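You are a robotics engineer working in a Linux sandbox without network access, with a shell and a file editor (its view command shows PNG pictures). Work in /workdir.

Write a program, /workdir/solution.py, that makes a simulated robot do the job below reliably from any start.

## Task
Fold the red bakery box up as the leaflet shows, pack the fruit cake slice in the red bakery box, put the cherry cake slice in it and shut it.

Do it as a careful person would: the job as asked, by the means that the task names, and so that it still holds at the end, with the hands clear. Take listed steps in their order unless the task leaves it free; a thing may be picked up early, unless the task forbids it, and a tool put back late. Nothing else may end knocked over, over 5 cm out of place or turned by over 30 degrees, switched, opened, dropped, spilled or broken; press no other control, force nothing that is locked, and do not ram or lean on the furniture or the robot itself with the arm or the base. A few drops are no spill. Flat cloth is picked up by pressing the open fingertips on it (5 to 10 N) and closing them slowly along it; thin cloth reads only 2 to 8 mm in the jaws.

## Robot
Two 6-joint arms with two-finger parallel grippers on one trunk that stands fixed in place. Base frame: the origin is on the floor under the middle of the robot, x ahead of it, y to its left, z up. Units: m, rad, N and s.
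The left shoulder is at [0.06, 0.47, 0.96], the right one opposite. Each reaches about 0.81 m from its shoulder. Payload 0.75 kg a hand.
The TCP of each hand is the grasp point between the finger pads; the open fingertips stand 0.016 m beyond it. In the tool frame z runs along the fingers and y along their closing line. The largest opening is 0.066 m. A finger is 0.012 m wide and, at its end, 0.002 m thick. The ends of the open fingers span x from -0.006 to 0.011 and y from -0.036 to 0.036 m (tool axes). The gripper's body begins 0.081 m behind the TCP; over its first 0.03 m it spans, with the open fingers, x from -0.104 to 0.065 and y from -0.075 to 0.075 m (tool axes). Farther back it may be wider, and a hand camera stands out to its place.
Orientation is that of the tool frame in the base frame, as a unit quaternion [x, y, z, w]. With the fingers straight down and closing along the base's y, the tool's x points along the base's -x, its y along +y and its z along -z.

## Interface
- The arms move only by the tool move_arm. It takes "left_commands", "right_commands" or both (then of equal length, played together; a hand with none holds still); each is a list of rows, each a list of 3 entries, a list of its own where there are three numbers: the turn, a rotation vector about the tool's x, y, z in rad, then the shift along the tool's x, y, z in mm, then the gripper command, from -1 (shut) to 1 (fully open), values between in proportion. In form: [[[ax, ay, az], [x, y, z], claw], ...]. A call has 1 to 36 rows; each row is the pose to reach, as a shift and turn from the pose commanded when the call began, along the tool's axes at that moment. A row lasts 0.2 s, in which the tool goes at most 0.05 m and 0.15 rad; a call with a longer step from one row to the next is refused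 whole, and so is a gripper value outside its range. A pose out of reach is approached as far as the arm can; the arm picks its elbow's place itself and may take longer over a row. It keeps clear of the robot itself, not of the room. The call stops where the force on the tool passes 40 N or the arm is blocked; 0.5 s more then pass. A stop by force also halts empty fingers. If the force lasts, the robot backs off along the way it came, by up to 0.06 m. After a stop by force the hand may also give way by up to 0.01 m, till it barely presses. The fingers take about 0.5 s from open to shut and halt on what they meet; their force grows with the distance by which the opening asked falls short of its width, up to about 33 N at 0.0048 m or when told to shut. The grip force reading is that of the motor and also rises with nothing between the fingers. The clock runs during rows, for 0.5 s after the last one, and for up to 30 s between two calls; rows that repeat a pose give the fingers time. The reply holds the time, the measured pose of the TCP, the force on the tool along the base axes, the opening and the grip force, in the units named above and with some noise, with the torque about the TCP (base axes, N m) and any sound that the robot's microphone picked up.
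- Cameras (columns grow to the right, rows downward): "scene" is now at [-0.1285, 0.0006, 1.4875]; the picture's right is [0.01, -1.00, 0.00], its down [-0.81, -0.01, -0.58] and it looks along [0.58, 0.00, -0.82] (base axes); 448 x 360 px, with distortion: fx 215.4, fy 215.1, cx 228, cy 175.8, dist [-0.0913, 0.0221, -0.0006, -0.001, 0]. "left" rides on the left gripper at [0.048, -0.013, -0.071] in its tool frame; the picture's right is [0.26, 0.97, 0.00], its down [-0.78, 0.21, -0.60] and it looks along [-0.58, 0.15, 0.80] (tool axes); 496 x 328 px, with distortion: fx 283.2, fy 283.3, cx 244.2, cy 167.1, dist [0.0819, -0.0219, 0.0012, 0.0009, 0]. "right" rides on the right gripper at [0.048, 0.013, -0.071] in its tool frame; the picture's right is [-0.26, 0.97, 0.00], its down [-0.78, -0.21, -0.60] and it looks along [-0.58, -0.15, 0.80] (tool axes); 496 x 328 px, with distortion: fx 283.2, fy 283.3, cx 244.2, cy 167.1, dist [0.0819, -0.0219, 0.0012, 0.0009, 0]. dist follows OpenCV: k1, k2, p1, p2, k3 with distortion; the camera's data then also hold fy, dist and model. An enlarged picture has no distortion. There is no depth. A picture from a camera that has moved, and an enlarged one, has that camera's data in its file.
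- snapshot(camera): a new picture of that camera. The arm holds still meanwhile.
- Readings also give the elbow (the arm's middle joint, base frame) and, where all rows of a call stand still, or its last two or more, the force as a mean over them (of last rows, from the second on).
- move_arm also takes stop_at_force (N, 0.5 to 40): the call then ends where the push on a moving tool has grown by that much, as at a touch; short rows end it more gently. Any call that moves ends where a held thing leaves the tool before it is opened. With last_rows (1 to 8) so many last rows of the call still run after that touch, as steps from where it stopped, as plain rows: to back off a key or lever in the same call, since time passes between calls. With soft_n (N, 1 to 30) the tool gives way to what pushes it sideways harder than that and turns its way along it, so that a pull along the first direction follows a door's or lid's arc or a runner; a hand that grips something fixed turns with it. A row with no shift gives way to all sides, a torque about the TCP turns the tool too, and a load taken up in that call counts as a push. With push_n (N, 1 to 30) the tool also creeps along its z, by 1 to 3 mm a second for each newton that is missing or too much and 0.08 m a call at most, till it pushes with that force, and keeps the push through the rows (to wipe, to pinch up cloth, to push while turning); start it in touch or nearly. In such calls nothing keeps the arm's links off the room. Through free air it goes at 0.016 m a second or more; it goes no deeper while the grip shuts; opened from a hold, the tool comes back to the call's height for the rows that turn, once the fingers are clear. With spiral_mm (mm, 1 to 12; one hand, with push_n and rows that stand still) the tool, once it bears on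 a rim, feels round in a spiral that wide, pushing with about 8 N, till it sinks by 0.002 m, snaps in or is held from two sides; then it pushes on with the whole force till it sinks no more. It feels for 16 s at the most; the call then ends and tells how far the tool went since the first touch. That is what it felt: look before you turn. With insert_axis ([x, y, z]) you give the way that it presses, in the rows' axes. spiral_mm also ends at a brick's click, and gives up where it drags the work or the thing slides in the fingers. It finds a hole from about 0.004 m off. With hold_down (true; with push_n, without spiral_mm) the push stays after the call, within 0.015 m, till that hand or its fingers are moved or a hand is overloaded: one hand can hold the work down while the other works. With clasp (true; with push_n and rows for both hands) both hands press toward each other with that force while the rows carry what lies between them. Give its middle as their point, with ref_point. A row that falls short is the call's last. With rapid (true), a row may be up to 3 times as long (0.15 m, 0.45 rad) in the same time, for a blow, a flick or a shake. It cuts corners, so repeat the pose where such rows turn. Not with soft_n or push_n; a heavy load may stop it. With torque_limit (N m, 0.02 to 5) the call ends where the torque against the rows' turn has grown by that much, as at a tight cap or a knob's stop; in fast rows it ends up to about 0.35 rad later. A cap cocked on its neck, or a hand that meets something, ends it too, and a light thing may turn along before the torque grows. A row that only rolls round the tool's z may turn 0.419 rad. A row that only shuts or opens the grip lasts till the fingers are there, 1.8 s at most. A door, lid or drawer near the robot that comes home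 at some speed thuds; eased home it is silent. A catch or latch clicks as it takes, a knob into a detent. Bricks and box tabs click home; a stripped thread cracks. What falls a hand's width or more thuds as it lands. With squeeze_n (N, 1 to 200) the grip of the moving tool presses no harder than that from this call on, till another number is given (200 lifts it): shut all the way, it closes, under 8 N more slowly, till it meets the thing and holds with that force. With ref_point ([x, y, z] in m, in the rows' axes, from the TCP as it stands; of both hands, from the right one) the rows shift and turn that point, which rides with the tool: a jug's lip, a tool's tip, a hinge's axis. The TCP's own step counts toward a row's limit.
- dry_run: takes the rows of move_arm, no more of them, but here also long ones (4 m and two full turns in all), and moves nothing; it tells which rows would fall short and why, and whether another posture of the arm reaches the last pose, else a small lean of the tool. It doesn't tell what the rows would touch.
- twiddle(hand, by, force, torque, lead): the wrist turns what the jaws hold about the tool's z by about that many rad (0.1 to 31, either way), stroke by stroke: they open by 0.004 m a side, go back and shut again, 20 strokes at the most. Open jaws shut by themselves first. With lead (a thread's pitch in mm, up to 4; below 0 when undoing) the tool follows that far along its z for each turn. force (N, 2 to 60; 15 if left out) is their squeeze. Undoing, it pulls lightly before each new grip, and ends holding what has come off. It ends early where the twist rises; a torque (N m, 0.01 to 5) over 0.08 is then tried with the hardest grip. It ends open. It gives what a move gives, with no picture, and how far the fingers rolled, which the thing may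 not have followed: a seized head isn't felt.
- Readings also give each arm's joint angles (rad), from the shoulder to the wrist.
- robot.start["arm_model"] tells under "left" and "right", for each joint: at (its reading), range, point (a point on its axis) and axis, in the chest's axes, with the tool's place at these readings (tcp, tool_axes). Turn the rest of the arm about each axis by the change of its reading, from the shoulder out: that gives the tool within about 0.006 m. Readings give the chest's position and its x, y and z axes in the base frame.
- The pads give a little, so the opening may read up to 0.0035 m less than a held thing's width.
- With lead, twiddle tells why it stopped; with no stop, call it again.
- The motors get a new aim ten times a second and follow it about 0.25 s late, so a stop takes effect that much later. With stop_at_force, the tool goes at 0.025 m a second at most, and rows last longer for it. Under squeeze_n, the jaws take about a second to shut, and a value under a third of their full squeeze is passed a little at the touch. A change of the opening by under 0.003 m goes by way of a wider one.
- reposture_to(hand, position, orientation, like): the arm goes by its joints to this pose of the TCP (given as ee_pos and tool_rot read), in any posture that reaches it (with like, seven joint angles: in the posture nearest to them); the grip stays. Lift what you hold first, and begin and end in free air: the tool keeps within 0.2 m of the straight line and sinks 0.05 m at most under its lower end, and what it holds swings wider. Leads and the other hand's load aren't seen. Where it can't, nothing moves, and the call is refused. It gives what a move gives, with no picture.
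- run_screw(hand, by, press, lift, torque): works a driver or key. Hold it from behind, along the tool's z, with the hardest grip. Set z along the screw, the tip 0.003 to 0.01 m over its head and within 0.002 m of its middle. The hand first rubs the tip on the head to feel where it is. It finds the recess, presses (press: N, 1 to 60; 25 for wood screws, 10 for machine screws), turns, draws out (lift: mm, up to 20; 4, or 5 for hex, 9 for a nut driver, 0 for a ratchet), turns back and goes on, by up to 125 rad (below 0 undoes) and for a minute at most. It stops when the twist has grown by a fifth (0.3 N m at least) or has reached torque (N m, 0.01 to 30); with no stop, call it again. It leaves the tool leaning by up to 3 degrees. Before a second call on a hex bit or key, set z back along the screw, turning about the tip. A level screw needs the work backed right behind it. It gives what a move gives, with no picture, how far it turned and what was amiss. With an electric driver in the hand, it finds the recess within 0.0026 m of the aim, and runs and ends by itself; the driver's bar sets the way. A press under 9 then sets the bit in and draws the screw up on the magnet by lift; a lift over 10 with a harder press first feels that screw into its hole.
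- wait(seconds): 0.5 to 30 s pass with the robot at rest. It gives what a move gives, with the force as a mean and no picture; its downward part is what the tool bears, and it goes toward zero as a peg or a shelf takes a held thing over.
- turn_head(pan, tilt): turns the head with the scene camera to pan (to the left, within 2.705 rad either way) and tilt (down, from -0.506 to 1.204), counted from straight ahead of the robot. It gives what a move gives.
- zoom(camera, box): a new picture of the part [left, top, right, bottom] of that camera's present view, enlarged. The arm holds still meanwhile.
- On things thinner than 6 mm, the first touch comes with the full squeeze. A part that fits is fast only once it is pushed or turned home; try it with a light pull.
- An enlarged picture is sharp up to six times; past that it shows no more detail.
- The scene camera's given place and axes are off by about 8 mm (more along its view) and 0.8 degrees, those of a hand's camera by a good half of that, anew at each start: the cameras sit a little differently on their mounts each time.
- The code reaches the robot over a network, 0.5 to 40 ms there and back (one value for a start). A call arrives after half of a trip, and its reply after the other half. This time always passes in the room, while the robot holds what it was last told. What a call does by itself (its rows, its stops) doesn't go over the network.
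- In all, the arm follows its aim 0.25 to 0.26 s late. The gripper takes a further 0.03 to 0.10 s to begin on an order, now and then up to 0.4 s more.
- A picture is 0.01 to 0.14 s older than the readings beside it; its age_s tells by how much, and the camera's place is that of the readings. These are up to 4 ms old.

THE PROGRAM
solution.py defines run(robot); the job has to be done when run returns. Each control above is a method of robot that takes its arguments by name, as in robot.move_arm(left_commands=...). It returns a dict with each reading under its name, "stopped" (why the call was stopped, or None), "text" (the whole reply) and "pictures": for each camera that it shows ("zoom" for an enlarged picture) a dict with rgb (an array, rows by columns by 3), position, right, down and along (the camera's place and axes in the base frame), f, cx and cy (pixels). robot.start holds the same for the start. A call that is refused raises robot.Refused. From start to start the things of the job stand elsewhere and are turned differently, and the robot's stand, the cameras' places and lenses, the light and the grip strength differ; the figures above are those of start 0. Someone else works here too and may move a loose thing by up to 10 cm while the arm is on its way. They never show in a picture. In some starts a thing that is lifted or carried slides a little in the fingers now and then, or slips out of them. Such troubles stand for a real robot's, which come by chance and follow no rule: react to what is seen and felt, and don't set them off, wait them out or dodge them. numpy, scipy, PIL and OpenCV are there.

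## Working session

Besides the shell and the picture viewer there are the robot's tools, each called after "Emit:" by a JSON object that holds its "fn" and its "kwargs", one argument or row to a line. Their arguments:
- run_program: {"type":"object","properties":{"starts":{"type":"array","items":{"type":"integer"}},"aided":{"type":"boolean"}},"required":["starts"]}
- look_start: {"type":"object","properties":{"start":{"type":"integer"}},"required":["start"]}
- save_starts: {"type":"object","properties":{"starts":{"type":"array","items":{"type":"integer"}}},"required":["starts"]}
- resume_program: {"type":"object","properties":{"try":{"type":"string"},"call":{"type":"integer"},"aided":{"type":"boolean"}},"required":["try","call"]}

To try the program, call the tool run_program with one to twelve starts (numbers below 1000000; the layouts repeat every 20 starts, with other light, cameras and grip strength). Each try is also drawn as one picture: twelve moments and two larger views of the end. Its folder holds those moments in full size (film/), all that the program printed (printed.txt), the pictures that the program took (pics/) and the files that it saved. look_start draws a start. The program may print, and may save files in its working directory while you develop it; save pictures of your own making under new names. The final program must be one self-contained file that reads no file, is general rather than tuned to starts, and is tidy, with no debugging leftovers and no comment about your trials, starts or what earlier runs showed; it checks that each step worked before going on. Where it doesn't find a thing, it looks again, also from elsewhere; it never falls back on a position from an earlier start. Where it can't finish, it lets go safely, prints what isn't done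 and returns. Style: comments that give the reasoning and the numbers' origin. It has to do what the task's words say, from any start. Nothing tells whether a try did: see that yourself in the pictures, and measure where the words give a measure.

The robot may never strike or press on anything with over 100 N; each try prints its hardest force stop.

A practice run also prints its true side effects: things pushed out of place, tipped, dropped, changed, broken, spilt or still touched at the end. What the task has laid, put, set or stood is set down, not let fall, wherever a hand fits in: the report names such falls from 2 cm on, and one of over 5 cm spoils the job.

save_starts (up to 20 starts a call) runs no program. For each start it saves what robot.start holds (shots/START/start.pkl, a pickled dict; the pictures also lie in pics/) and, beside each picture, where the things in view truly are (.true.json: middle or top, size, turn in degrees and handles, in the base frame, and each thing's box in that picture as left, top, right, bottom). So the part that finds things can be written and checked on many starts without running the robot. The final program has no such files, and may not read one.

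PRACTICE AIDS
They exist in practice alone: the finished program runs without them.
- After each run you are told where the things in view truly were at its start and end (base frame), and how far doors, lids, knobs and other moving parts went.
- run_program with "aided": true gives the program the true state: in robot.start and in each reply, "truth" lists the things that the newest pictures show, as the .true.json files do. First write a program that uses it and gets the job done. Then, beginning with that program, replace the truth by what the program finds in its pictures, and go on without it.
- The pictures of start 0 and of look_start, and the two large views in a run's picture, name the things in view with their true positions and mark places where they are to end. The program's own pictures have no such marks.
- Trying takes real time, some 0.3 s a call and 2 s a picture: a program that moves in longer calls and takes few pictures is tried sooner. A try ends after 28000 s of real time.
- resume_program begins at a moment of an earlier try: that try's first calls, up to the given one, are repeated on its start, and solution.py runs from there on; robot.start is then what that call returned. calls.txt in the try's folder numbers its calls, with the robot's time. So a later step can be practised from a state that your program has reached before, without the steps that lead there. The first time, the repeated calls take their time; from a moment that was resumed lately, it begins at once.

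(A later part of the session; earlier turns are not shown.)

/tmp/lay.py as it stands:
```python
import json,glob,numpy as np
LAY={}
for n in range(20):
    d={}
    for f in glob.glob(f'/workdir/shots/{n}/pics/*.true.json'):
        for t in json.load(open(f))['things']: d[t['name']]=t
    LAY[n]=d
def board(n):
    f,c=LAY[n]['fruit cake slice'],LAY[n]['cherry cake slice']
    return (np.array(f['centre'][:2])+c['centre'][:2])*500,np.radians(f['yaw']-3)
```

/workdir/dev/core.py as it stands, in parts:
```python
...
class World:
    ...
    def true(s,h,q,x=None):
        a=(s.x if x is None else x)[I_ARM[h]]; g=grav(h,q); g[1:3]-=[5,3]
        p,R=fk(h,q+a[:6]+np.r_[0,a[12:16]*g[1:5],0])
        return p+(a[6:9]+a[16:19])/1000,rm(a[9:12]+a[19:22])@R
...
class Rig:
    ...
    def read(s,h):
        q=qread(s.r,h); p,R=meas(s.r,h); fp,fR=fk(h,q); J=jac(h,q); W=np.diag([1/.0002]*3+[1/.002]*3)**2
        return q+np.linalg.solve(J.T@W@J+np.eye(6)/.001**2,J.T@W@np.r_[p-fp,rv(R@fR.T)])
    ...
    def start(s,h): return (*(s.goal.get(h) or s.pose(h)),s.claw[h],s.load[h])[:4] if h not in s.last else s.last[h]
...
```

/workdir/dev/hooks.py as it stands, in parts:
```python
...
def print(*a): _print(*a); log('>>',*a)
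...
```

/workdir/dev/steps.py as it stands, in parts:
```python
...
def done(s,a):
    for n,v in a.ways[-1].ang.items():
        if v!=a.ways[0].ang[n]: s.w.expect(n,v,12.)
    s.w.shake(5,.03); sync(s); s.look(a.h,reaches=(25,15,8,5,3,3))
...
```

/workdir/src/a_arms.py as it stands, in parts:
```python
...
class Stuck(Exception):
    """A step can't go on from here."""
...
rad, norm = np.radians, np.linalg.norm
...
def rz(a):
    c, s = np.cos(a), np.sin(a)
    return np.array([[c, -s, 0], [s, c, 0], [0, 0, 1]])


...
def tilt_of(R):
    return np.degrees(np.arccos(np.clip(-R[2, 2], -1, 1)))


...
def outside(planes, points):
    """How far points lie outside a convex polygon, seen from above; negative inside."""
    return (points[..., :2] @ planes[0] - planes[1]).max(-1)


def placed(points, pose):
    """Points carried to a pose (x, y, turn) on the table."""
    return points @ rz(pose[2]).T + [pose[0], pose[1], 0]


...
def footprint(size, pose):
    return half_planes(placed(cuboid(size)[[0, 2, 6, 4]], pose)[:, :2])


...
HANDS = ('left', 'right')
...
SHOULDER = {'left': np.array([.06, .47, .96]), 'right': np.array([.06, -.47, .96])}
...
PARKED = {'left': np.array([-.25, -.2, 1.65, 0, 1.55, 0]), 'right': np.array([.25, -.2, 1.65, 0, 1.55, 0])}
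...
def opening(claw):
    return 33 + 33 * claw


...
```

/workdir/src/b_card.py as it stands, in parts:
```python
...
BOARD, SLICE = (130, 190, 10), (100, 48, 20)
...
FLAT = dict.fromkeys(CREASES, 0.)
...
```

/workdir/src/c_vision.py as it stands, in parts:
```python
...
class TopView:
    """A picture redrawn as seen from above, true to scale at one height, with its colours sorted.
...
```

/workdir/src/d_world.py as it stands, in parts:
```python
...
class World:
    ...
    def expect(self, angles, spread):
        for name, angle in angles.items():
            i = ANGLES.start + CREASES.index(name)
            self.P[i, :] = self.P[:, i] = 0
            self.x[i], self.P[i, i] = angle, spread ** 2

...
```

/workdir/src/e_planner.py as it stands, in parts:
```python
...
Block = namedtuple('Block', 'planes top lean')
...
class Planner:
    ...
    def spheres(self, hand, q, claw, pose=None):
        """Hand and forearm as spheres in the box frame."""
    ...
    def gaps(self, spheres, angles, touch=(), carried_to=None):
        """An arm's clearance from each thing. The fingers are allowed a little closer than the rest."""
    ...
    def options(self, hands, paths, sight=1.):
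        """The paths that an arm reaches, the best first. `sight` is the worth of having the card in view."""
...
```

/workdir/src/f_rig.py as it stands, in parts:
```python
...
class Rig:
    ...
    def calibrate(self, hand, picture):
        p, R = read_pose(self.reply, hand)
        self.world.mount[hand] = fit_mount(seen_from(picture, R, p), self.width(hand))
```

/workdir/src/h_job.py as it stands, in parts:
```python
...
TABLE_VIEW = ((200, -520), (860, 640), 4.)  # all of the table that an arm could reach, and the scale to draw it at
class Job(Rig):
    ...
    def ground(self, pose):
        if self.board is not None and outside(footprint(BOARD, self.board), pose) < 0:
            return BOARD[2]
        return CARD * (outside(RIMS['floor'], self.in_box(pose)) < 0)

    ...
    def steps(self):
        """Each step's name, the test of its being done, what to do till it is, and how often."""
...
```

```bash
            if self.borne(hand) > max(free_force, 3) + 3:
                break
        self.touched(hand, 0, opening(claw))
        start, slide = self.q[hand], d * ((ways[3].p - self.tips(hand)[0]) @ d + 4)
        for steps in [((.5, 0), (1, .3), (1, .7), (1, 1), (1, 1))] + [((1, 1), (1, 1))] * 2:
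            self.creep(hand, start, [(slide * way, d * press * part, claw) for way, part in steps], 1)
            if self.width(hand) > free_width + .7:  # the push on the edge shows as a slight spreading of the jaws
                break
            slide = slide + d * 2.5
        self.creep(hand, start, [(slide + way.p - ways[3].p, d * press, claw) for way in ways[4:risen]], -1)
        if name in SIDES and angles[name] < 15 and self.width(hand) < free_width + .3:
            self.follow({hand: [ways[0]._replace(p=self.tips(hand)[0] + UP * 30)]})
            return False
        self.do(option, risen, risen + 5)
        self.wait(6)  # a crease takes some seconds to set
        self.do(option, risen + 5, None)
        return True

    def raise_side(self, name):
        angles = self.world.angles()
        rise = [bent(angles, **{name: a}) for a in (9, 19, 30, 42) if a > angles[name]] or [angles]
        sweep = [(bent(angles, **{name: a}), *rest) for a, *rest in (
            (60, 10, 48, .3), (80, 16, 42, .6), (100, 16, 36, .8), (122, 14, 30, 1), (146, 12, 30, 1),
            (120, 14, 30, 1), (95, 16, 36, 1), (74, 16, 40, 1))]
        lifted = self.lift(name, rise, sweep, 4, name, walls=())
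        self.measure((name,), bent(angles, **{name: 80 if lifted else angles[name]}))

    def fold_ear(self, name):
        angles = self.world.angles()
        option = self.prepare(ear_paths(angles, name), 'front' if name in FRONT_EARS else 'lid')
        self.do(option, 1, 2)
        self.do(option, 2, -2)
        self.wait(5)
        self.follow({option.hand: option.ways[5:-3][::-1] + option.ways[-2:]})
        self.measure((name,), bent(angles, **{name: 79}))

    def raise_front(self):
        angles = self.world.angles()
        rise = [bent(angles, front=a, roll=.6 * a) for a in (4, 9, 15, 22) if a > angles['front']] or [angles]
        sweep = [(bent(angles, front=front, roll=roll), *rest) for front, roll, *rest in (
            (38, 20, 6, 50, .3), (60, 28, 12, 50, .6), (85, 36, 14, 46, 1), (92, 65, 14, 40, 1), (92, 100, 14, 34, 1),
            (88, 70, 14, 40, 1), (70, 55, 14, 44, 1), (48, 46, 14, 44, 1))]
        self.lift('inner', rise, sweep, 3, 'front')
        self.measure(('front', 'roll'), sweep[-1][0])

    def lock_front(self):
        """Rolls the front wall's inner layer over the ears, and rocks it till both tabs click into the floor."""
        angles, clicks = self.world.angles(), self.clicks
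        if angles['front'] < 30:
            return self.raise_front()
        option = self.prepare(roll_paths(angles), 'front')
        hand, home, thin = option.hand, option.ways[8]._replace(claw=-1), 0
        self.do(option, 1, 2)
        self.do(option, 2, 8)
        self.grip(hand, -1)
        for _ in range(6):
            self.follow({hand: [home._replace(R=rx(rad(lean)) @ home.R) for lean in (7, 7, 7, -4, -4)]})
            thin += self.width(hand) < 10.5  # three layers of card, with nothing standing between them
            if self.clicks >= clicks + 2 or thin > 1:
                break
        self.follow({hand: [home]})
        self.do(option, -2, None)
        square = bent(angles, front=90, top=76, inner=104, **dict.fromkeys(SIDES + FRONT_EARS, 89.5))
        self.measure(('front', 'roll') * (self.clicks < clicks + 2) or ('front',), square)
        angles = self.world.angles()
        if self.clicks >= clicks + 2 or angles['front'] > 80 and angle_of(angles, 'roll') > 160:
            self.world.expect({name: square[name] for name in SIDES + FRONT_WALL}, .7)
            self.done.add('lock')

    def raise_back(self):
        angles = self.world.angles()
        paths = Paths(tip_paths(angles))
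        option = self.prepare_alone(lambda: paths, 'lid')
        self.look(option.hand)
        self.do(option, 1, 2)
        self.grip(option.hand, -1)
        self.do(option, 3, 9)
        self.wait(4)
        self.do(option, 9, -2)
        self.do(option, -2, None)
        self.measure(('back', 'lid'), bent(angles, back=38, lid=6, **dict.fromkeys(BACK_EARS, 84)), loose=True)

    def lean_lid(self):
        angles = self.world.angles()
        option = self.prepare(lean_paths(angles), 'lid', good=4.5, upto=8)
        self.do(option, 1, 8)
        self.wait(3)
        self.do(option, 8, None)
        self.measure(('back', 'lid', 'flap'), bent(angles, back=44, lid=17))
        self.done.add('lean')

    def fold_wing(self, name):
        angles = self.world.angles()
        if angles['back'] < 25:
            return self.raise_back()
        twist = angles[name] < 35
        option = self.prepare((twist_paths if twist else clamp_paths)(angles, name), 'lid')
        self.do(option, 1, 2)
        self.look(option.hand)
        if twist:
            self.grip(option.hand, -1)
            self.do(option, 2, None)
        else:
            self.do(option, 2, 8)
            self.wait(2)
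            self.do(option, 8, None)
        self.measure(('back', 'lid', name), bent(angles, **{name: 56 if twist else 97}))

    def fold_flap(self):
        angles = self.world.angles()
        if angles['back'] < 25:
            return self.raise_back()
        option = self.prepare(flap_paths(angles), 'lid')
        self.do(option, 1, 2)
        self.look(option.hand)
        self.grip(option.hand, -1)
        self.do(option, 2, 8)
        self.do(option, 8, 11)
        self.wait(3)
        self.do(option, 11, None)
        self.measure(('back', 'lid', 'flap'), option.ways[-1].angles)

    # Packing and shutting

    def packed(self, kind):
        """Whether a slice was last seen lying along a side of the box, clear of the walls and the wings."""
        if kind not in self.slices or self.slices[kind][1] != CARD:
            return False
        pose = self.in_box(self.slices[kind][0])
        corners = np.abs(placed(cuboid(SLICE), pose)).max(0)
        return corners[0] < 66 and corners[1] < 68 and abs(pose[0]) > 21

    def see_slices(self):
        self.let_go()
        self.park()
        self.find_box()
        for kind in ('cherry', 'fruit'):
            if kind not in self.done:
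                known = self.slices[kind][0] if kind in self.slices else self.board
                self.find_slice(kind, np.array([520., -120.]) if known is None else known[:2])
        self.see_room(self.snapshot('scene'))

    def aim_at_slice(self, option, kind, count):
        """Shifts the first waypoints to where the hand's own camera sees the slice."""
        hand, (pose, z) = option.hand, self.slices[kind]
        seen, contrast = fit_slice(self.world.camera(hand, self.snapshot(hand), self.q[hand]), pose, z)
        if contrast < .1:
            raise Displaced(f'the {kind} cake slice has been moved')
        old, new = self.in_box(pose), self.in_box(seen)
        turn = rz(new[2] - old[2])
        option.ways = [way._replace(p=turn @ (way.p - [*old[:2], 0]) + [*new[:2], 0], R=turn @ way.R)
                       for way in option.ways[:count]] + option.ways[count:]

    def draw_nearer(self, kind):
        """Draws a slice towards the right arm, as far as the board bears it."""
        (pose, z), angles = self.slices[kind], self.world.angles()
        ray, away = pose[:2] - SHOULDER['right'][:2] * 1000, rz(pose[2])[:, 1]
        away = away * np.sign(away[:2] @ ray)
        distance = np.clip(norm(ray) - 550, 20, 120)  # an upright hand reaches 590 mm from the shoulder
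        while z == BOARD[2] and distance > 10 and outside(footprint(BOARD, self.board), pose - away * distance) > -27:
            distance -= 3
        paths = drag_paths(angles, kind, self.in_box(pose), z, rz(-self.world.pose[2]) @ away, distance)
        option = self.worker = self.planner.best(self.planner.options(['right'], paths, 0))
        self.ready(option, parked=['left'])
        self.do(option, 1, None, shift=12)

    def pack(self, kind):
        self.see_slices()
        if self.packed(kind):
            return self.done.add(kind)
        planner, angles, (pose, z) = self.planner, self.world.angles(), self.slices[kind]
        if not any(o.cost < 2.6 for o in planner.options(HANDS, [g[:2] for g in grasps(angles, kind, self.in_box(pose), z)], 0)):
            return self.draw_nearer(kind)
        places = [SLICE_X, -SLICE_X] if kind == 'fruit' else [-self.fruit_side * SLICE_X]
        option = self.prepare_alone(lambda: pack_paths(angles, kind, self.in_box(pose), z, places), 'pack', 4.)
        hand = option.hand
        self.aim_at_slice(option, kind, 4)
        self.do(option, 1, 2)
        self.grip(hand, -1, squeeze_n=12)  # cake is soft, and weighs about a newton
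        try:
            if abs(self.width(hand) - SLICE[1]) > 8:
                raise Stuck(f'the jaws have missed the {kind} cake slice')
            self.do(option, 3, 6)
            self.do(option, 6, 7, shift=8)
        finally:
            self.grip(hand, option.ways[7].claw, squeeze_n=200)
        self.do(option, 7, None)
        self.slices[kind] = np.r_[placed(option.ways[6].p, self.world.pose)[:2], 0], CARD
        self.see_slices()
        if self.packed(kind):
            self.done.add(kind)
            self.fruit_side = np.sign(option.ways[6].p[0])
            del planner.blocks[kind]

    def shut(self):
        angles, planner = self.world.angles(), self.planner
        if angles['back'] + angles['lid'] > 158:  # the flap is in, and the lid only wants pressing home
            paths = Paths(press_paths(angles))
            self.do(self.prepare_alone(lambda: paths, 'lid'), 1, None)
        else:
            states = stand_states(angles)
            tucks = list(tuck_paths(states[-1]))
            families = [Paths(paths) for paths in (stand_paths(states), steady_paths(states), tucks,
                                                   backstop_paths([way.angles for way in tucks[0][1]]))]

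            def choose():
                stands, steadies, tucks, backstops = [planner.options(HANDS, paths, .3) for paths in families]
                cost, (tuck, stand) = planner.pair(tucks, stands, upto=3)
                first, (_, steady) = planner.pair([stand], steadies, together=True)
                last, (_, backstop) = planner.pair([tuck], backstops, together=True)
                return (cost + first - stand.cost + last - tuck.cost) / 2, (stand, steady, tuck, backstop)

            self.close_lid(*self.arrange(choose, states[2:], 'lid', 4.))
        self.park()
        self.wait(3)  # a lid that is going to creep open does so now
        self.worker = None
        self.measure(('back', 'lid'), bent(angles, back=88, lid=89, flap=90), loose=True)

    def close_lid(self, stand, steady, tuck, backstop):
        self.worker = tuck
        self.let_go()
        self.ready(stand, steady)
        self.check_box()
        self.look(stand.hand, steady.hand)
        self.do(steady, 1, 2)
        self.grip(steady.hand, -1)
        self.do(steady, 2, 3)
        self.do(stand, 1, 7)
        self.do(steady, 7, None)
        last = stand.ways[-1]
        self.world.expect({name: last.angles[name] for name in ('back', 'lid', 'flap')}, 5)
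        # The tucking hand takes the lid over, and the other one goes round behind the box.
        self.ready(tuck)
        self.do(tuck, 1, 3)
        self.follow({stand.hand: [last._replace(p=last.p - last.R[:, 2] * 35)]})
        self.ready(backstop)
        self.do(backstop, 3, 4)
        for i in range(4, len(tuck.ways)):  # one at a time, so that the soft arms keep up
            self.follow({option.hand: option.ways[i:i + 1] for option in (tuck, backstop)})
        self.world.expect({'back': 88, 'lid': 89, 'flap': 90}, 5)

    # The order of work

    def steps(self):
        """Each step's name, the test of its being done, what to do till it is, and how often."""
        def over(**least):
            return lambda: all(self.world.angles()[name] > angle for name, angle in least.items())

        def noted(name):
            return lambda: name in self.done

        def shut():
            angles = self.world.angles()
            return angles['back'] > 80 and angles['back'] + angles['lid'] > 174

        yield 'finding the box', noted('begin'), self.begin, 3
        for name in SIDES[::1 if self.world.pose[2] > .3 else -1]:  # the side that is easier to reach comes first
            yield f'raising {name}', over(**{name: 68}), partial(self.raise_side, name), 14
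        for name in FRONT_EARS:
            yield f'folding {name}', over(**{name: 60}), partial(self.fold_ear, name), 4
        yield 'raising the front wall', over(front=30), self.raise_front, 10
        yield 'locking the front wall', noted('lock'), self.lock_front, 5
        for name in BACK_EARS:
            yield f'folding {name}', over(**{name: 60}), partial(self.fold_ear, name), 4
        yield 'raising the back wall', over(back=25), self.raise_back, 4
        yield 'creasing the lid', noted('lean'), self.lean_lid, 3
        for name in WINGS:
            yield f'folding {name}', over(**{name: 86}), partial(self.fold_wing, name), 6
        yield 'folding the flap', over(flap=35, back=25), self.fold_flap, 5
        for kind in ('fruit', 'cherry'):
            yield f'packing the {kind} cake slice', noted(kind), partial(self.pack, kind), 7
        yield 'shutting the box', shut, self.shut, 5

    def clear_hands(self):
        """Lets go of everything, backs each hand out along its fingers and parks it."""
        self.holder = self.worker = None
        for hand in HANDS:
            p, R = self.tips(hand)
            claw = max(self.claw[hand], claw_for(24)) if self.width(hand) > 1 else self.claw[hand]
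            if p[2] < 200:
                self.goal.pop(hand, None)
                with suppress(Stuck):
                    self.follow({hand: [Way(p - R[:, 2] * away, R, claw, None) for away in (2, 4, 50)]})
        try:
            self.park()
        except Stuck:  # no way is known to be free: straight up is the likeliest
            self.play({h: [(q, self.claw[h], ZERO) for q in joint_line(h, [self.q[h], self.q[h] - [0, .3, 0, 0, 0, 0]])]
                       for h in HANDS})
            self.park()

    def recover(self):
        """After an upset nothing is taken on trust: the box, its loose creases and the room are seen afresh."""
        self.clear_hands()
        if 'begin' not in self.done:
            return
        self.world.box_may_have_moved(6)
        self.find_box(48)
        angles = self.world.angles()
        if 'lock' in self.done:
            groups = [('back', 'lid', 'flap')] + [(name,) for name in (WINGS if angles['back'] > 25 else BACK_EARS)]
        else:
            groups = [(name,) for name in SIDES + FRONT_EARS] + [('front', 'roll')]
        for creases in groups:
            self.measure(creases, self.world.angles())
        self.see_room(self.snapshot('scene'))

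    def work(self, name, finished, action, tries):
        self.planner.failed, reason = [], 'it did not take'
        for _ in range(tries):
            if finished():
                return
            try:
                action()
            except Stuck as trouble:
                reason = str(trouble)
                print(f'{name}: {reason}')
                self.recover()
            if self.worker:
                self.planner.failed.append(self.worker)
        if not finished():
            raise Stuck(reason)


def run(robot):
    job = Job(robot)
    steps = job.steps()
    for name, *step in steps:
        try:
            job.work(name, *step)
        except (Stuck, robot.Refused) as trouble:
            with suppress(Stuck, robot.Refused):
                job.clear_hands()
            print(f'Not done: {name} ({trouble}); nor', ', '.join(later[0] for later in steps) or 'anything else')
            return
        print('Done:', name)
EOF
sed -i 's/^from functools import lru_cache/from contextlib import suppress\nfrom functools import lru_cache, partial/' a_arms.py
cat > /workdir/dev/hooks.py <<'EOF'


# DEV HOOKS
import time, pickle, traceback
np.set_printoptions(precision=1,suppress=True,linewidth=200)
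DBG={'views':[],'f':open('log.txt','w'),'states':{},'t':{},'calls':0,'truth':{},'seen':{},'t0':time.time(),'verbose':globals().get('VERBOSE',0)}
TRUE={'sideR':'right side','sideL':'left side','front earR':'right front ear','front earL':'left front ear','back earR':'right back ear','back earL':'left back ear','front':'front wall','top':'wall top','inner':'inner wall','back':'back wall','lid':'lid','wingR':'right lid wing','wingL':'left lid wing','flap':'lid flap'}
_print=print
def log(*a): _print(*a,file=DBG['f'],flush=True)
def print(*a): _print(*a); log('>>',*a)
def short(n): return n.replace('front ear','fe').replace('back ear','be')
def true_angles(): return {n:DBG['truth']['red bakery box '+v]['now'] for n,v in TRUE.items() if 'red bakery box '+v in DBG['truth']}
def news():
    old=DBG['seen']; new={k:v for k,v in true_angles().items() if abs(v-old.get(k,0))>2.4}; old.update(new); out=' '.join(f'{short(k)}={v:.0f}' for k,v in new.items())
    for k in ('red bakery box','fruit cake slice','cherry cake slice'):
        b=DBG['truth'].get(k)
        if b:
            v=np.r_[np.array(b['centre'])*1000-[0,0,740],b['yaw'],b['tilt']]
            if np.abs(v-old.get(k,999)).max()>2.5: old[k]=v; out+=' <%s %.0f %.0f z%.0f %.0f t%.0f>'%(k[0],*v)
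    return out
def describe(o):
    R=o.ways[1].R; return f"{o.hand[0]}{o.cost:.1f}/g{min(o.gap,99):.0f}/az{np.degrees(np.arctan2(R[1,2],R[0,2])):.0f}t{tilt_of(R):.0f}{o.ways[min(2,len(o.ways)-1)].p.round().astype(int).tolist()}".replace(' ','')
def snap(s):
    d={k:v for k,v in s.__dict__.items() if k not in('robot','reply','world','planner','holder','worker')}
    d.update(w=s.world.__dict__,blocks={k:tuple(v) for k,v in s.planner.blocks.items()},table=s.planner.table,holder=s.holder and (s.holder.cost,s.holder.hand,[tuple(x) for x in s.holder.ways]),step=DBG.get('step',0),dbg=(DBG['calls'],DBG['truth']))
    DBG['states'][DBG['calls']]=pickle.dumps(d)
def restore(robot,blob):
    d=pickle.loads(blob); s=Job.__new__(Job); s.world=World(); s.world.__dict__.update(d.pop('w')); s.planner=Planner(s.world); s.planner.blocks={k:Block(*v) for k,v in d.pop('blocks').items()}; s.planner.table=d.pop('table'); DBG['step']=d.pop('step'); DBG['calls'],DBG['truth']=d.pop('dbg')
    s.__dict__.update(d); s.holder=s.holder and Option(*s.holder[:2],[Way(*x) for x in s.holder[2]],None,None); s.worker=None; s.robot=robot; s.reply=robot.start
    if 'left_ee_pos' not in s.reply: s.wait(.5)
    return s
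class Timed:
    def __init__(s,r): s.r=r; s.start=r.start; s.Refused=r.Refused; s.note(r.start)
    def note(s,o): DBG['truth'].update({t['name']:t for t in o.get('truth') or []})
    def __getattr__(s,n):
        def f(**k):
            if DBG.get('job'): snap(DBG['job'])
            t=time.time(); o=getattr(s.r,n)(**k); DBG['calls']+=1; e=DBG['t'].setdefault(n,[0,0]); e[0]+=1; e[1]+=time.time()-t; s.note(o)
            for l in o.get('text','').split('\n'):
                if l.startswith(('heard','stopped')) or 'out of reach' in l: log('!!',DBG['calls'],l[:110])
            if time.time()-DBG['t0']>globals().get('LIMIT',3000): raise TimeoutError
            return o
        return f
def wrap(cls,name):
    old=getattr(cls,name)
    def deco(f): setattr(cls,name,lambda s,*a,**k:f(s,lambda:old(s,*a,**k),*a,**k))
    return deco
def trace(s,tag,h): log(f"#{DBG['calls']}",tag,news(),f"{h[0]}{s.tips(h)[0].round().astype(int)} F{np.round(s.reply[h+'_ft_force']).astype(int)} w{s.width(h):.1f}")
@wrap(Rig,'follow')
def _(s,call,ways,*a,**k):
    call()
    if DBG['verbose']:
        for h,w in ways.items(): trace(s,f'to{w[-1].p.round().astype(int)}',h)
@wrap(Rig,'grip')
def _(s,call,h,*a,**k):
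    call()
    if DBG['verbose']: trace(s,'grip',h)
@wrap(Rig,'creep')
def _(s,call,h,*a):
    call()
    if DBG['verbose']: trace(s,'creep',h)
@wrap(Job,'arrange')
def _(s,call,*a):
    t=time.time(); c=DBG['calls']; o=call(); log(f"#{c} plan",*map(describe,o if isinstance(o,tuple) else [o]),f'{time.time()-t:.0f}s'); return o
@wrap(Job,'move_box')
def _(s,call,o):
    goal=s.world.pose; goal=np.r_[placed(o.ways[-1].carried,goal)[:2],goal[2]+o.ways[-1].carried[2]]; call(); log(f"#{DBG['calls']} moved",describe(o),(goal*[1,1,57.3]).round(),(s.world.pose*[1,1,57.3]).round(),news())
@wrap(Job,'measure')
def _(s,call,creases,expected,**k):
    x,P=s.world.x.copy(),s.world.P.copy(); n=len(DBG['views']); call(); a,t=s.world.angles(),true_angles(); DBG.setdefault('measures',[]).append((DBG['calls'],creases,expected,x,P,n,len(DBG['views']),t))
    log(f"#{DBG['calls']} t{s.reply['time_s']:.0f} measured",*[f"{short(c)} {a[c]:.0f}({t.get(c,np.nan):.0f})" for c in CREASES if c in creases or abs(a[c]-t.get(c,a[c]))>6 or 'roll' in creases and c in('top','inner')],(s.world.pose*[1,1,57.3]).round(),news())
@wrap(Job,'find_slice')
def _(s,call,kind,near):
    o=call(); log(f"#{DBG['calls']}",kind,(o[0]*[1,1,57.3]).round(),o[1],news()); return o
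_fit_slice=fit_slice
def fit_slice(c,pose,z):
    o=_fit_slice(c,pose,z); DBG['views'].append((DBG['calls'],'slice',c,(pose,z),None,None,dict(DBG['truth']),None))
    if DBG['verbose']: log('slice fit',relative(pose,o[0])*[1,1,57.3],round(float(o[1]),2))
    return o
def draw(c,ang,sc=1.5):
    im=cv2.resize(c['rgb'],None,fx=sc,fy=sc,interpolation=cv2.INTER_CUBIC); P=edge_points(ang,c['position'])[0]; v=~hidden(ang,c['position'],P)&((P-c['position'])@c['along']>20)
    for u in (project(c,P[v])+.5)*sc-.5:
        if np.abs(u).max()<5000: cv2.circle(im,(int(round(u[0])),int(round(u[1]))),1,(0,255,0),-1)
    return im
@wrap(World,'fit')
def _(w,call,name,c,q,*a):
    DBG['views'].append((DBG['calls'],name,{**c,'rgb':cv2.imencode('.jpg',c['rgb'],[1,96])[1]},q,w.x.copy(),w.P.astype(np.float32),dict(DBG['truth']),dict(w.mount))); call()
    cv2.imwrite(f"v{DBG['calls']:03d}_{len(DBG['views'])%10}{name}.jpg",draw(w.camera_in_box(name,c,q),w.angles())[...,::-1])
def shot(s,tag,k=45): cv2.imwrite(f's_{tag}.jpg',s.zoom(s.world.pose[:2],k)['rgb'][...,::-1])
def steps(s,last=None,verbose=()):
    for i,(name,*step) in enumerate(s.steps()):
        if i<DBG.get('step',0): continue
        DBG['step']=i; old=DBG['verbose']; DBG['verbose']=old or any(v in name for v in verbose); s.work(name,*step); DBG['verbose']=old; log(f"== {name} #{DBG['calls']} t{s.reply['time_s']:.0f} real {time.time()-DBG['t0']:.0f}")
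        if last and last in name: break
def run(robot):
    import base64
    robot=Timed(robot); s=DBG['job']=restore(robot,base64.b64decode(RESUME)) if 'RESUME' in globals() else Job(robot)
    try: test(s)
    except Exception: log(traceback.format_exc()[-500:])
    finally:
        snap(s); pickle.dump((DBG['views'],DBG.get('measures')),open('views.pkl','wb')); pickle.dump(DBG['states'],open('states.pkl','wb')); log('END',round(time.time()-DBG['t0']),s.reply['time_s'],{k:(v[0],round(v[1])) for k,v in DBG['t'].items()},news())
EOF
cat > /workdir/dev/build.sh <<'EOF'
cd /workdir; if [ $# = 0 ]; then cat src/[a-h]_*.py > solution.py; else cat src/[a-h]_*.py dev/hooks.py "$@" > solution.py; fi; python -m py_compile solution.py
EOF
cd /workdir; mkdir -p old; cp dev/*.py old/; sh dev/build.sh; wc solution.py; awk 'length>120{print FILENAME": "FNR}' src/*.py; python -m pyflakes solution.py
```

```text
  2275  15003 114149 solution.py
src/e_planner.py: 171
src/f_rig.py: 156
src/h_job.py: 229
src/h_job.py: 477
python3.13: No module named pyflakes
```

```bash
cd /workdir; cp /tmp/lay.py dev/lay.py; cat > dev/fake.py <<'EOF'
import os,glob,pickle,time,sys
os.chdir('/tmp')
exec(''.join(open(f).read() for f in sorted(glob.glob('/workdir/src/[a-h]_*.py'))))
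exec(open('/workdir/dev/lay.py').read())
np.set_printoptions(precision=1,suppress=True,linewidth=200)
def describe(o):
    R=o.ways[1].R; return f"{o.hand[0]}{o.cost:.1f}"
class FakeRobot:
    class Refused(Exception): pass
    def __init__(s,n): s.start=pickle.load(open(f'/workdir/shots/{n}/start.pkl','rb')); s.t=0
class Fake(Job):
    def wait(s,t): s.robot.t+=t
    def play(s,paths,shoulder=0):
        s.robot.t+=.7+.2*max(map(len,paths.values()))
        for h,p in paths.items():
            s.q[h]=s.aim[h]=p[-1][0]; s.claw[h]=p[-1][1]; s.force[h]=p[-1][2]; s.reply[h+'_ft_force']=[0,0,-p[-1][2][2]]; s.reply[h+'_grip_width']=(opening(p[-1][1])+bool(shoulder))/1000
    def grip(s,h,claw,**k):
        s.claw[h]=claw; s.clicks+=0
        if k.get('squeeze_n')==12: s.reply[h+'_grip_width']=.048
        if k.get('squeeze_n')==200: s.true[s.kind]=np.r_[placed(s.worker.ways[6].p,s.world.pose)[:2],s.world.pose[2]+np.pi/2]
    def look(s,*a): pass
    def touched(s,*a): pass
    def find_box(s,*a,**k): return 0
    def snapshot(s,n): return None
    def see_room(s,p):
        if p is not None: Job.see_room(s,p)
    def aim_at_slice(s,o,kind,n): s.kind=kind
    def measure(s,creases,expected,loose=False): s.world.expect(expected,2)
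    def find_slice(s,kind,near):
        pose=s.true[kind]; z=s.ground(pose); s.slices[kind]=pose,z; s.planner.blocks[kind]=Block(footprint(SLICE,pose),z+20,0); s.planner.blocks['board']=s.planner.blocks['board']._replace(top=10); return s.slices[kind]
    def draw_nearer(s,kind):
        Job.draw_nearer(s,kind); w=s.worker.ways; R=w[2].R; d=w[4].p-w[2].p
        old=s.true[kind].copy(); ray=old[:2]-SHOULDER['right'][:2]*1000; away=rz(old[2])[:,1]; away*=np.sign(away[:2]@ray); dist=np.clip(norm(ray)-550,20,120)
        while dist>10 and outside(footprint(BOARD,s.board),old-away*dist)>-27: dist-=3
        s.true[kind]=old-away*dist; s.out.append(f'drag{dist:.0f}t{tilt_of(R):.0f}c{s.worker.cost:.1f}')
    def arrange(s,*a):
        o=Job.arrange(s,*a); s.out.append('+'.join(map(describe,o if isinstance(o,tuple) else [o]))); return o
    def move_box(s,o): Job.move_box(s,o); s.out.append('>(%d,%d,%d)'%tuple(s.world.pose*[1,1,57.3]))
def layout(n):
    r=FakeRobot(n); s=Fake(r); s.out=[]; t=LAY[n]['red bakery box']; s.world.x[:3]=t['centre'][0]*1000,t['centre'][1]*1000,rad(t['yaw']); c=r.start['pictures']['scene']
    for h in HANDS: s.calibrate(h,r.start['pictures'][h]); s.q[h]=s.aim[h]=PARKED[h]
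    b=TopView(c,*TABLE_VIEW).find_box(FLAT,np.array([420,100,0.]),180)[0]; s.world.x[17:19]=s.world.x[:2]-b[:2]; s.see_room(c); s.done.add('begin')
    s.true={k:np.r_[np.array(LAY[n][k+' cake slice']['centre'][:2])*1000,rad(LAY[n][k+' cake slice']['yaw'])] for k in ('fruit','cherry')}
    s.board=np.r_[board(n)[0],board(n)[1]]
    return s
def why(s,paths,hands=HANDS,n=10):
    A=s.planner.options(hands,paths); print(len(A),'reachable')
    for o in A[:n]:
        g=[min((v,k,i) for k,v in s.planner.gaps(s.planner.spheres(o.hand,q,w.claw,w[:2]),w.angles,w.touch).items()) for i,(w,q) in enumerate(zip(o.ways,o.joints))]
        print(o.hand,round(o.cost,1),round(tilt_of(o.ways[1].R)),'gap %.0f %s @%d'%min(g))
def dry(n,upto=None):
    t0=time.time(); s=layout(n)
    for name,fin,act,tries in s.steps():
        if upto and upto in name: return s
        try:
            for k in range(4):
                if fin(): break
                act()
            else: raise Stuck('not finished')
        except Stuck as e: s.out.append(f'STUCK {name}: {e}'); break
    print(n,*s.out,'|',round(time.time()-t0),round(s.robot.t),flush=True); return s
if __name__=='__main__' and sys.argv[0].endswith('fake.py'):
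    for n in map(int,sys.argv[1:]): dry(n)
EOF
export OMP_NUM_THREADS=1; (timeout 500 python dev/fake.py 0 4 16 > /tmp/o1 2>&1 &  timeout 500 python dev/fake.py 1 8 11 > /tmp/o2 2>&1; wait); cat /tmp/o1 /tmp/o2 | tail -30
```

```text
Traceback (most recent call last):
  File "/workdir/dev/fake.py", line 63, in <module>
    for n in map(int,sys.argv[1:]): dry(n)
                                    ~~~^^^
  File "/workdir/dev/fake.py", line 58, in dry
    act()
    ~~~^^
  File "<string>", line 2037, in fold_wing
  File "<string>", line 1883, in prepare
  File "<string>", line 1324, in standing_walls
TypeError: can't multiply sequence by non-int of type 'numpy.bool'
Traceback (most recent call last):
  File "/workdir/dev/fake.py", line 63, in <module>
    for n in map(int,sys.argv[1:]): dry(n)
                                    ~~~^^^
  File "/workdir/dev/fake.py", line 58, in dry
    act()
    ~~~^^
  File "<string>", line 2037, in fold_wing
  File "<string>", line 1883, in prepare
  File "<string>", line 1324, in standing_walls
TypeError: can't multiply sequence by non-int of type 'numpy.bool'
```

```bash
cd /workdir; wc -l src/*.py; ls dev; cat dev/build.sh; cat src/a_arms.py
```

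```text
   247 src/a_arms.py
   157 src/b_card.py
   322 src/c_vision.py
   147 src/d_world.py
   209 src/e_planner.py
   216 src/f_rig.py
   337 src/g_paths.py
   640 src/h_job.py
  2275 total
base.py
build.sh
core.py
debug.py
e1.py
e2.py
fake.py
fold.py
hooks.py
last.sh
lay.py
model.py
mont.py
off.py
plan.py
res.py
resume.py
see.py
setup.py
shape.py
steps.py
sysid.py
cd /workdir; if [ $# = 0 ]; then cat src/[a-h]_*.py > solution.py; else cat src/[a-h]_*.py dev/hooks.py "$@" > solution.py; fi; python -m py_compile solution.py
"""Folds the flat bakery box, packs the two cake slices into it and shuts it.

The box is modelled as a tree of hinged panels. The edges of that model are fitted to the camera pictures, and one
filter keeps the place of the box, the angles of its creases and the errors of arms and cameras. Each step is
written as a family of hand paths relative to the box. The planner picks paths that the arms reach without meeting
anything, and has the box moved first where there are none. After each step the angles are measured again, and a
step that didn't take is repeated.

The robot is spoken to in m and rad. Everything else is in mm, with the angles of creases and leans in degrees.
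The box frame has its origin on the table under the middle of the box's floor, y towards the lid and z up.
"""
from collections import namedtuple
from contextlib import suppress
from functools import lru_cache, partial
from itertools import islice, product, repeat

import cv2
import numpy as np
from scipy.spatial.distance import cdist
from scipy.spatial.transform import Rotation


class Stuck(Exception):
    """A step can't go on from here."""


class Displaced(Stuck):
    """A thing is no longer where the step was planned for."""


# ---------------------------------------------------------------------------------------------------- geometry

rad, norm = np.radians, np.linalg.norm
UP = np.array([0., 0., 1.])
ZERO = np.zeros(3)


def unit(v):
    return np.asarray(v, float) / norm(v)


def rx(a):
    c, s = np.cos(a), np.sin(a)
    return np.array([[1, 0, 0], [0, c, -s], [0, s, c]])


def ry(a):
    c, s = np.cos(a), np.sin(a)
    return np.array([[c, 0, s], [0, 1, 0], [-s, 0, c]])


def rz(a):
    c, s = np.cos(a), np.sin(a)
    return np.array([[c, -s, 0], [s, c, 0], [0, 0, 1]])


def rotvec(R):
    return Rotation.from_matrix(R).as_rotvec()


def rotation(v):
    return Rotation.from_rotvec(np.asarray(v, float)).as_matrix()


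def tool_frame(along, closing):
    """The orientation of a tool whose fingers point `along` and close along `closing`."""
    z = unit(along)
    y = unit(np.asarray(closing, float) - z * (z @ closing))
    return np.column_stack([np.cross(y, z), y, z])


def tilt_of(R):
    return np.degrees(np.arccos(np.clip(-R[2, 2], -1, 1)))


def orientations(tilts=(0, 12, 24, 36, 46), azimuths=range(0, 360, 30)):
    """Tools that point down and towards an azimuth, at every 30 degrees of roll."""
    found = []
    for tilt in rad(tilts):
        for azimuth in rad(azimuths) if tilt else [0.]:
            d = rz(azimuth)
            R = tool_frame(d[:, 0] * np.sin(tilt) - UP * np.cos(tilt), d[:, 1])
            found += [R @ rz(roll - azimuth) for roll in rad(range(0, 360, 30))]
    return found


def half_planes(polygon):
    """Outward normals N and offsets d of a convex polygon: xy is inside where xy @ N < d."""
    p = np.array(polygon, float)
    e = np.roll(p, -1, 0) - p
    n = np.c_[e[:, 1], -e[:, 0]] / norm(e, axis=1)[:, None]
    n *= np.sign(((p - p.mean(0)) * n).sum(1))[:, None]
    return n.T, (p * n).sum(1)


def outside(planes, points):
    """How far points lie outside a convex polygon, seen from above; negative inside."""
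    return (points[..., :2] @ planes[0] - planes[1]).max(-1)


def placed(points, pose):
    """Points carried to a pose (x, y, turn) on the table."""
    return points @ rz(pose[2]).T + [pose[0], pose[1], 0]


def relative(pose, other):
    """The pose `other` as seen from `pose`."""
    return np.r_[rz(-pose[2])[:2, :2] @ (other[:2] - pose[:2]), other[2] - pose[2]]


def pose_change(d):
    """The size of a change of pose; a turn counts as the way of a point 150 mm out."""
    return norm(d * [1, 1, 150], axis=-1)


def cuboid(size, z=0.):
    return np.array(list(product((-.5, .5), (-.5, .5), (0, 1)))) * size + UP * z


def footprint(size, pose):
    return half_planes(placed(cuboid(size)[[0, 2, 6, 4]], pose)[:, :2])


# -------------------------------------------------------------------------------------------------------- arms

HANDS = ('left', 'right')
OTHER = {'left': 'right', 'right': 'left'}
TABLE = 0.74  # height of the table top
TRUNK_X, TRUNK_Z = 180., 93.  # the robot's trunk: its front face, and its top over the table

# Links, joint ranges and signs are those of robot.start["arm_model"], without its third joint, which never turns.
SHOULDER = {'left': np.array([.06, .47, .96]), 'right': np.array([.06, -.47, .96])}
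SIGNS = {'left': np.array([-1., 1, 1, -1, 1, -1]), 'right': np.ones(6)}
UPPER_ARM, FOREARM, WRIST_TO_TCP = np.array([.06, 0, .3]), .3, .1997
Q_LOW = np.array([-3.054, -1.815, .035, -3.054, -1.832, -3.054])
Q_HIGH = np.array([3.054, 1.221, 3.106, 3.054, 2.199, 3.054])
FLANGE = ry(np.pi / 2)
# Parked hands hang a third of a metre over the table, beside the scene camera's view of the work.
PARKED = {'left': np.array([-.25, -.2, 1.65, 0, 1.55, 0]), 'right': np.array([.25, -.2, 1.65, 0, 1.55, 0])}
STIFFNESS = np.array([125., 450, 400, 30, 100, 30])  # N m / rad: how the joints give under a push on the tool


def chain(hand, q):
    """The TCP's position and orientation, and each joint's axis and a point on it."""
    A = rz(q[0])
    elbow = SHOULDER[hand] + A @ ry(q[1]) @ UPPER_ARM
    B = A @ ry(q[1] + q[2] - np.pi / 2)
    wrist = elbow + B[:, 0] * FOREARM
    C = B @ rx(q[3])
    D = C @ ry(q[4])
    R = D @ rx(q[5]) @ FLANGE
    axes = np.array([UP, A[:, 1], A[:, 1], B[:, 0], C[:, 1], D[:, 0]])
    return wrist + R[:, 2] * WRIST_TO_TCP, R, axes, np.array([SHOULDER[hand]] * 2 + [elbow] + [wrist] * 3)


def forward(hand, q):
    return chain(hand, q)[:2]


def jacobian(hand, q):
    p, _, axes, points = chain(hand, q)
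    return np.vstack([np.cross(axes, p - points).T, axes.T])


def inverse(hand, p, R):
    """Joint angles, elbow up, for any number of TCP poses; nan where they are out of reach."""
    upper, bend = norm(UPPER_ARM), np.arctan2(UPPER_ARM[0], UPPER_ARM[2])
    w = p - R[..., 2] * WRIST_TO_TCP - SHOULDER[hand]
    r, d = np.hypot(w[..., 0], w[..., 1]), norm(w, axis=-1)
    d = np.where(d < upper + FOREARM - 1e-4, np.maximum(d, .05), np.nan)
    q0 = np.arctan2(w[..., 1], w[..., 0])
    q1 = np.arctan2(r, w[..., 2]) - np.arccos((upper ** 2 + d * d - FOREARM ** 2) / (2 * upper * d)) - bend
    q2 = np.pi - np.arccos((upper ** 2 + FOREARM ** 2 - d * d) / (2 * upper * FOREARM)) + bend
    c0, s0, c, s = np.cos(q0), np.sin(q0), np.sin(q1 + q2), -np.cos(q1 + q2)
    M = np.stack([c0 * c, s0 * c, -s, -s0, c0, 0 * c0, c0 * s, s0 * s, c], -1).reshape(R.shape) @ R @ FLANGE.T
    return np.stack([q0, q1, q2, np.arctan2(M[..., 1, 0], -M[..., 2, 0]), np.arccos(np.clip(M[..., 0, 0], -1, 1)),
                     np.arctan2(M[..., 0, 1], M[..., 0, 2])], -1)


def gravity(hand, q):
    """The torque on each joint from the weights of upper arm (0.8 kg), forearm (0.6 kg) and hand (1.1 kg)."""
    _, R, axes, points = chain(hand, q)
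    shoulder, elbow, wrist = points[1:4]
    links = [(.8, (shoulder + elbow) / 2, 2), (.6, (elbow + wrist) / 2, 3), (1.1, wrist + R @ [-.02, 0, .06], 6)]
    return sum(-9.81 * mass * np.cross(axes, centre - points)[:, 2] * (np.arange(6) < joints)
               for mass, centre, joints in links)


def sag_and_friction(hand, q):
    """How far each joint hangs below its command, and how far friction keeps it behind (rad).

    The factors are a fit of read against commanded joint angles."""
    g = gravity(hand, q)
    return (np.array([0, 2 + 3 * g[1], 4, 14 * g[3], 6 * g[4], 0]) / 1000,
            np.array([2.5, 8 + 1.65 * abs(g[1]), 8, 2.5, 3.5, 2.5]) / 1000)


def read_pose(reply, hand):
    return np.array(reply[hand + '_ee_pos']), Rotation.from_quat(reply[hand + '_tool_rot']).as_matrix()


# All paths are those of the point midway between the fingertips. A finger is a wedge, 10 by 2 mm at its tip; the
# shapes below are the gripper's given spans and its outline in the pictures, in tool axes from the TCP.
TIP = np.array([3.3, 0, 16])


def opening(claw):
    return 33 + 33 * claw


def claw_for(width):
    return width / 33 - 1


def filled(low, high, radius, corners=False):
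    """Spheres (x, y, z, radius) that fill a block, with small ones in its corners if these matter."""
    ticks = [np.linspace(a + radius, b - radius, int(np.ceil((b - a - 2 * radius) / (1.3 * radius))) + 1)
             if b - a > 2 * radius else [(a + b) / 2] for a, b in zip(low, high)]
    small = product(*[(a + 5, b - 5) for a, b in zip(low, high)]) if corners else ()
    return [(*p, radius) for p in product(*ticks)] + [(*p, 5) for p in small]


GRIPPER_BODY = (filled((-33, -70, -98), (28, 70, -64), 16, True) + filled((-33, -36, -135), (30, 36, -95), 20)
                + filled((-106, -24, -134), (-55, 24, -82), 18, True) + [(-45, 0, -112, 12), (54, 0, -78, 19)]
                + [(0, 0, z, 28) for z in (-150, -175, -200)])
# A few large spheres, for sorting out pairs of hand paths quickly.
ROUGH_HAND = np.array([(-2, 54, -81, 16), (-2, -54, -81, 16), (0, 0, -115, 28), (-86, 0, -108, 20), (54, 0, -78, 19),
                       (0, 0, -175, 28), (0, 0, -40, 12)]) - np.r_[TIP, 0]
# The corners of the shut fingers, from the tip up.
SHUT_FINGERS = np.array([(x, side * y, -u) for u in range(0, 64, 2) for side in (1, -1)
                         for x in (5 + .2 * u, -5 - .35 * u) for y in (.1 * u, 1.85 + .42 * u)])


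@lru_cache(None)
def hand_spheres(width):
    """The hand as spheres about the fingertips; those of the fingers come first."""
    fingers = []
    for side, u in product((1, -1), (1.5, 6, 12, 20, 30, 42, 55, 68)):
        r = min(1.9 + .32 * u, 20) / 2
        fingers += [(x, side * (width / 2 + .1 * u + r), 16 - u, r)
                    for x in np.linspace(-1.7 - .35 * u + r, 8.3 + .2 * u - r, 3)]
    return np.array(fingers + GRIPPER_BODY) - np.r_[TIP, 0]


FINGER_SPHERES = len(hand_spheres(0)) - len(GRIPPER_BODY)
```

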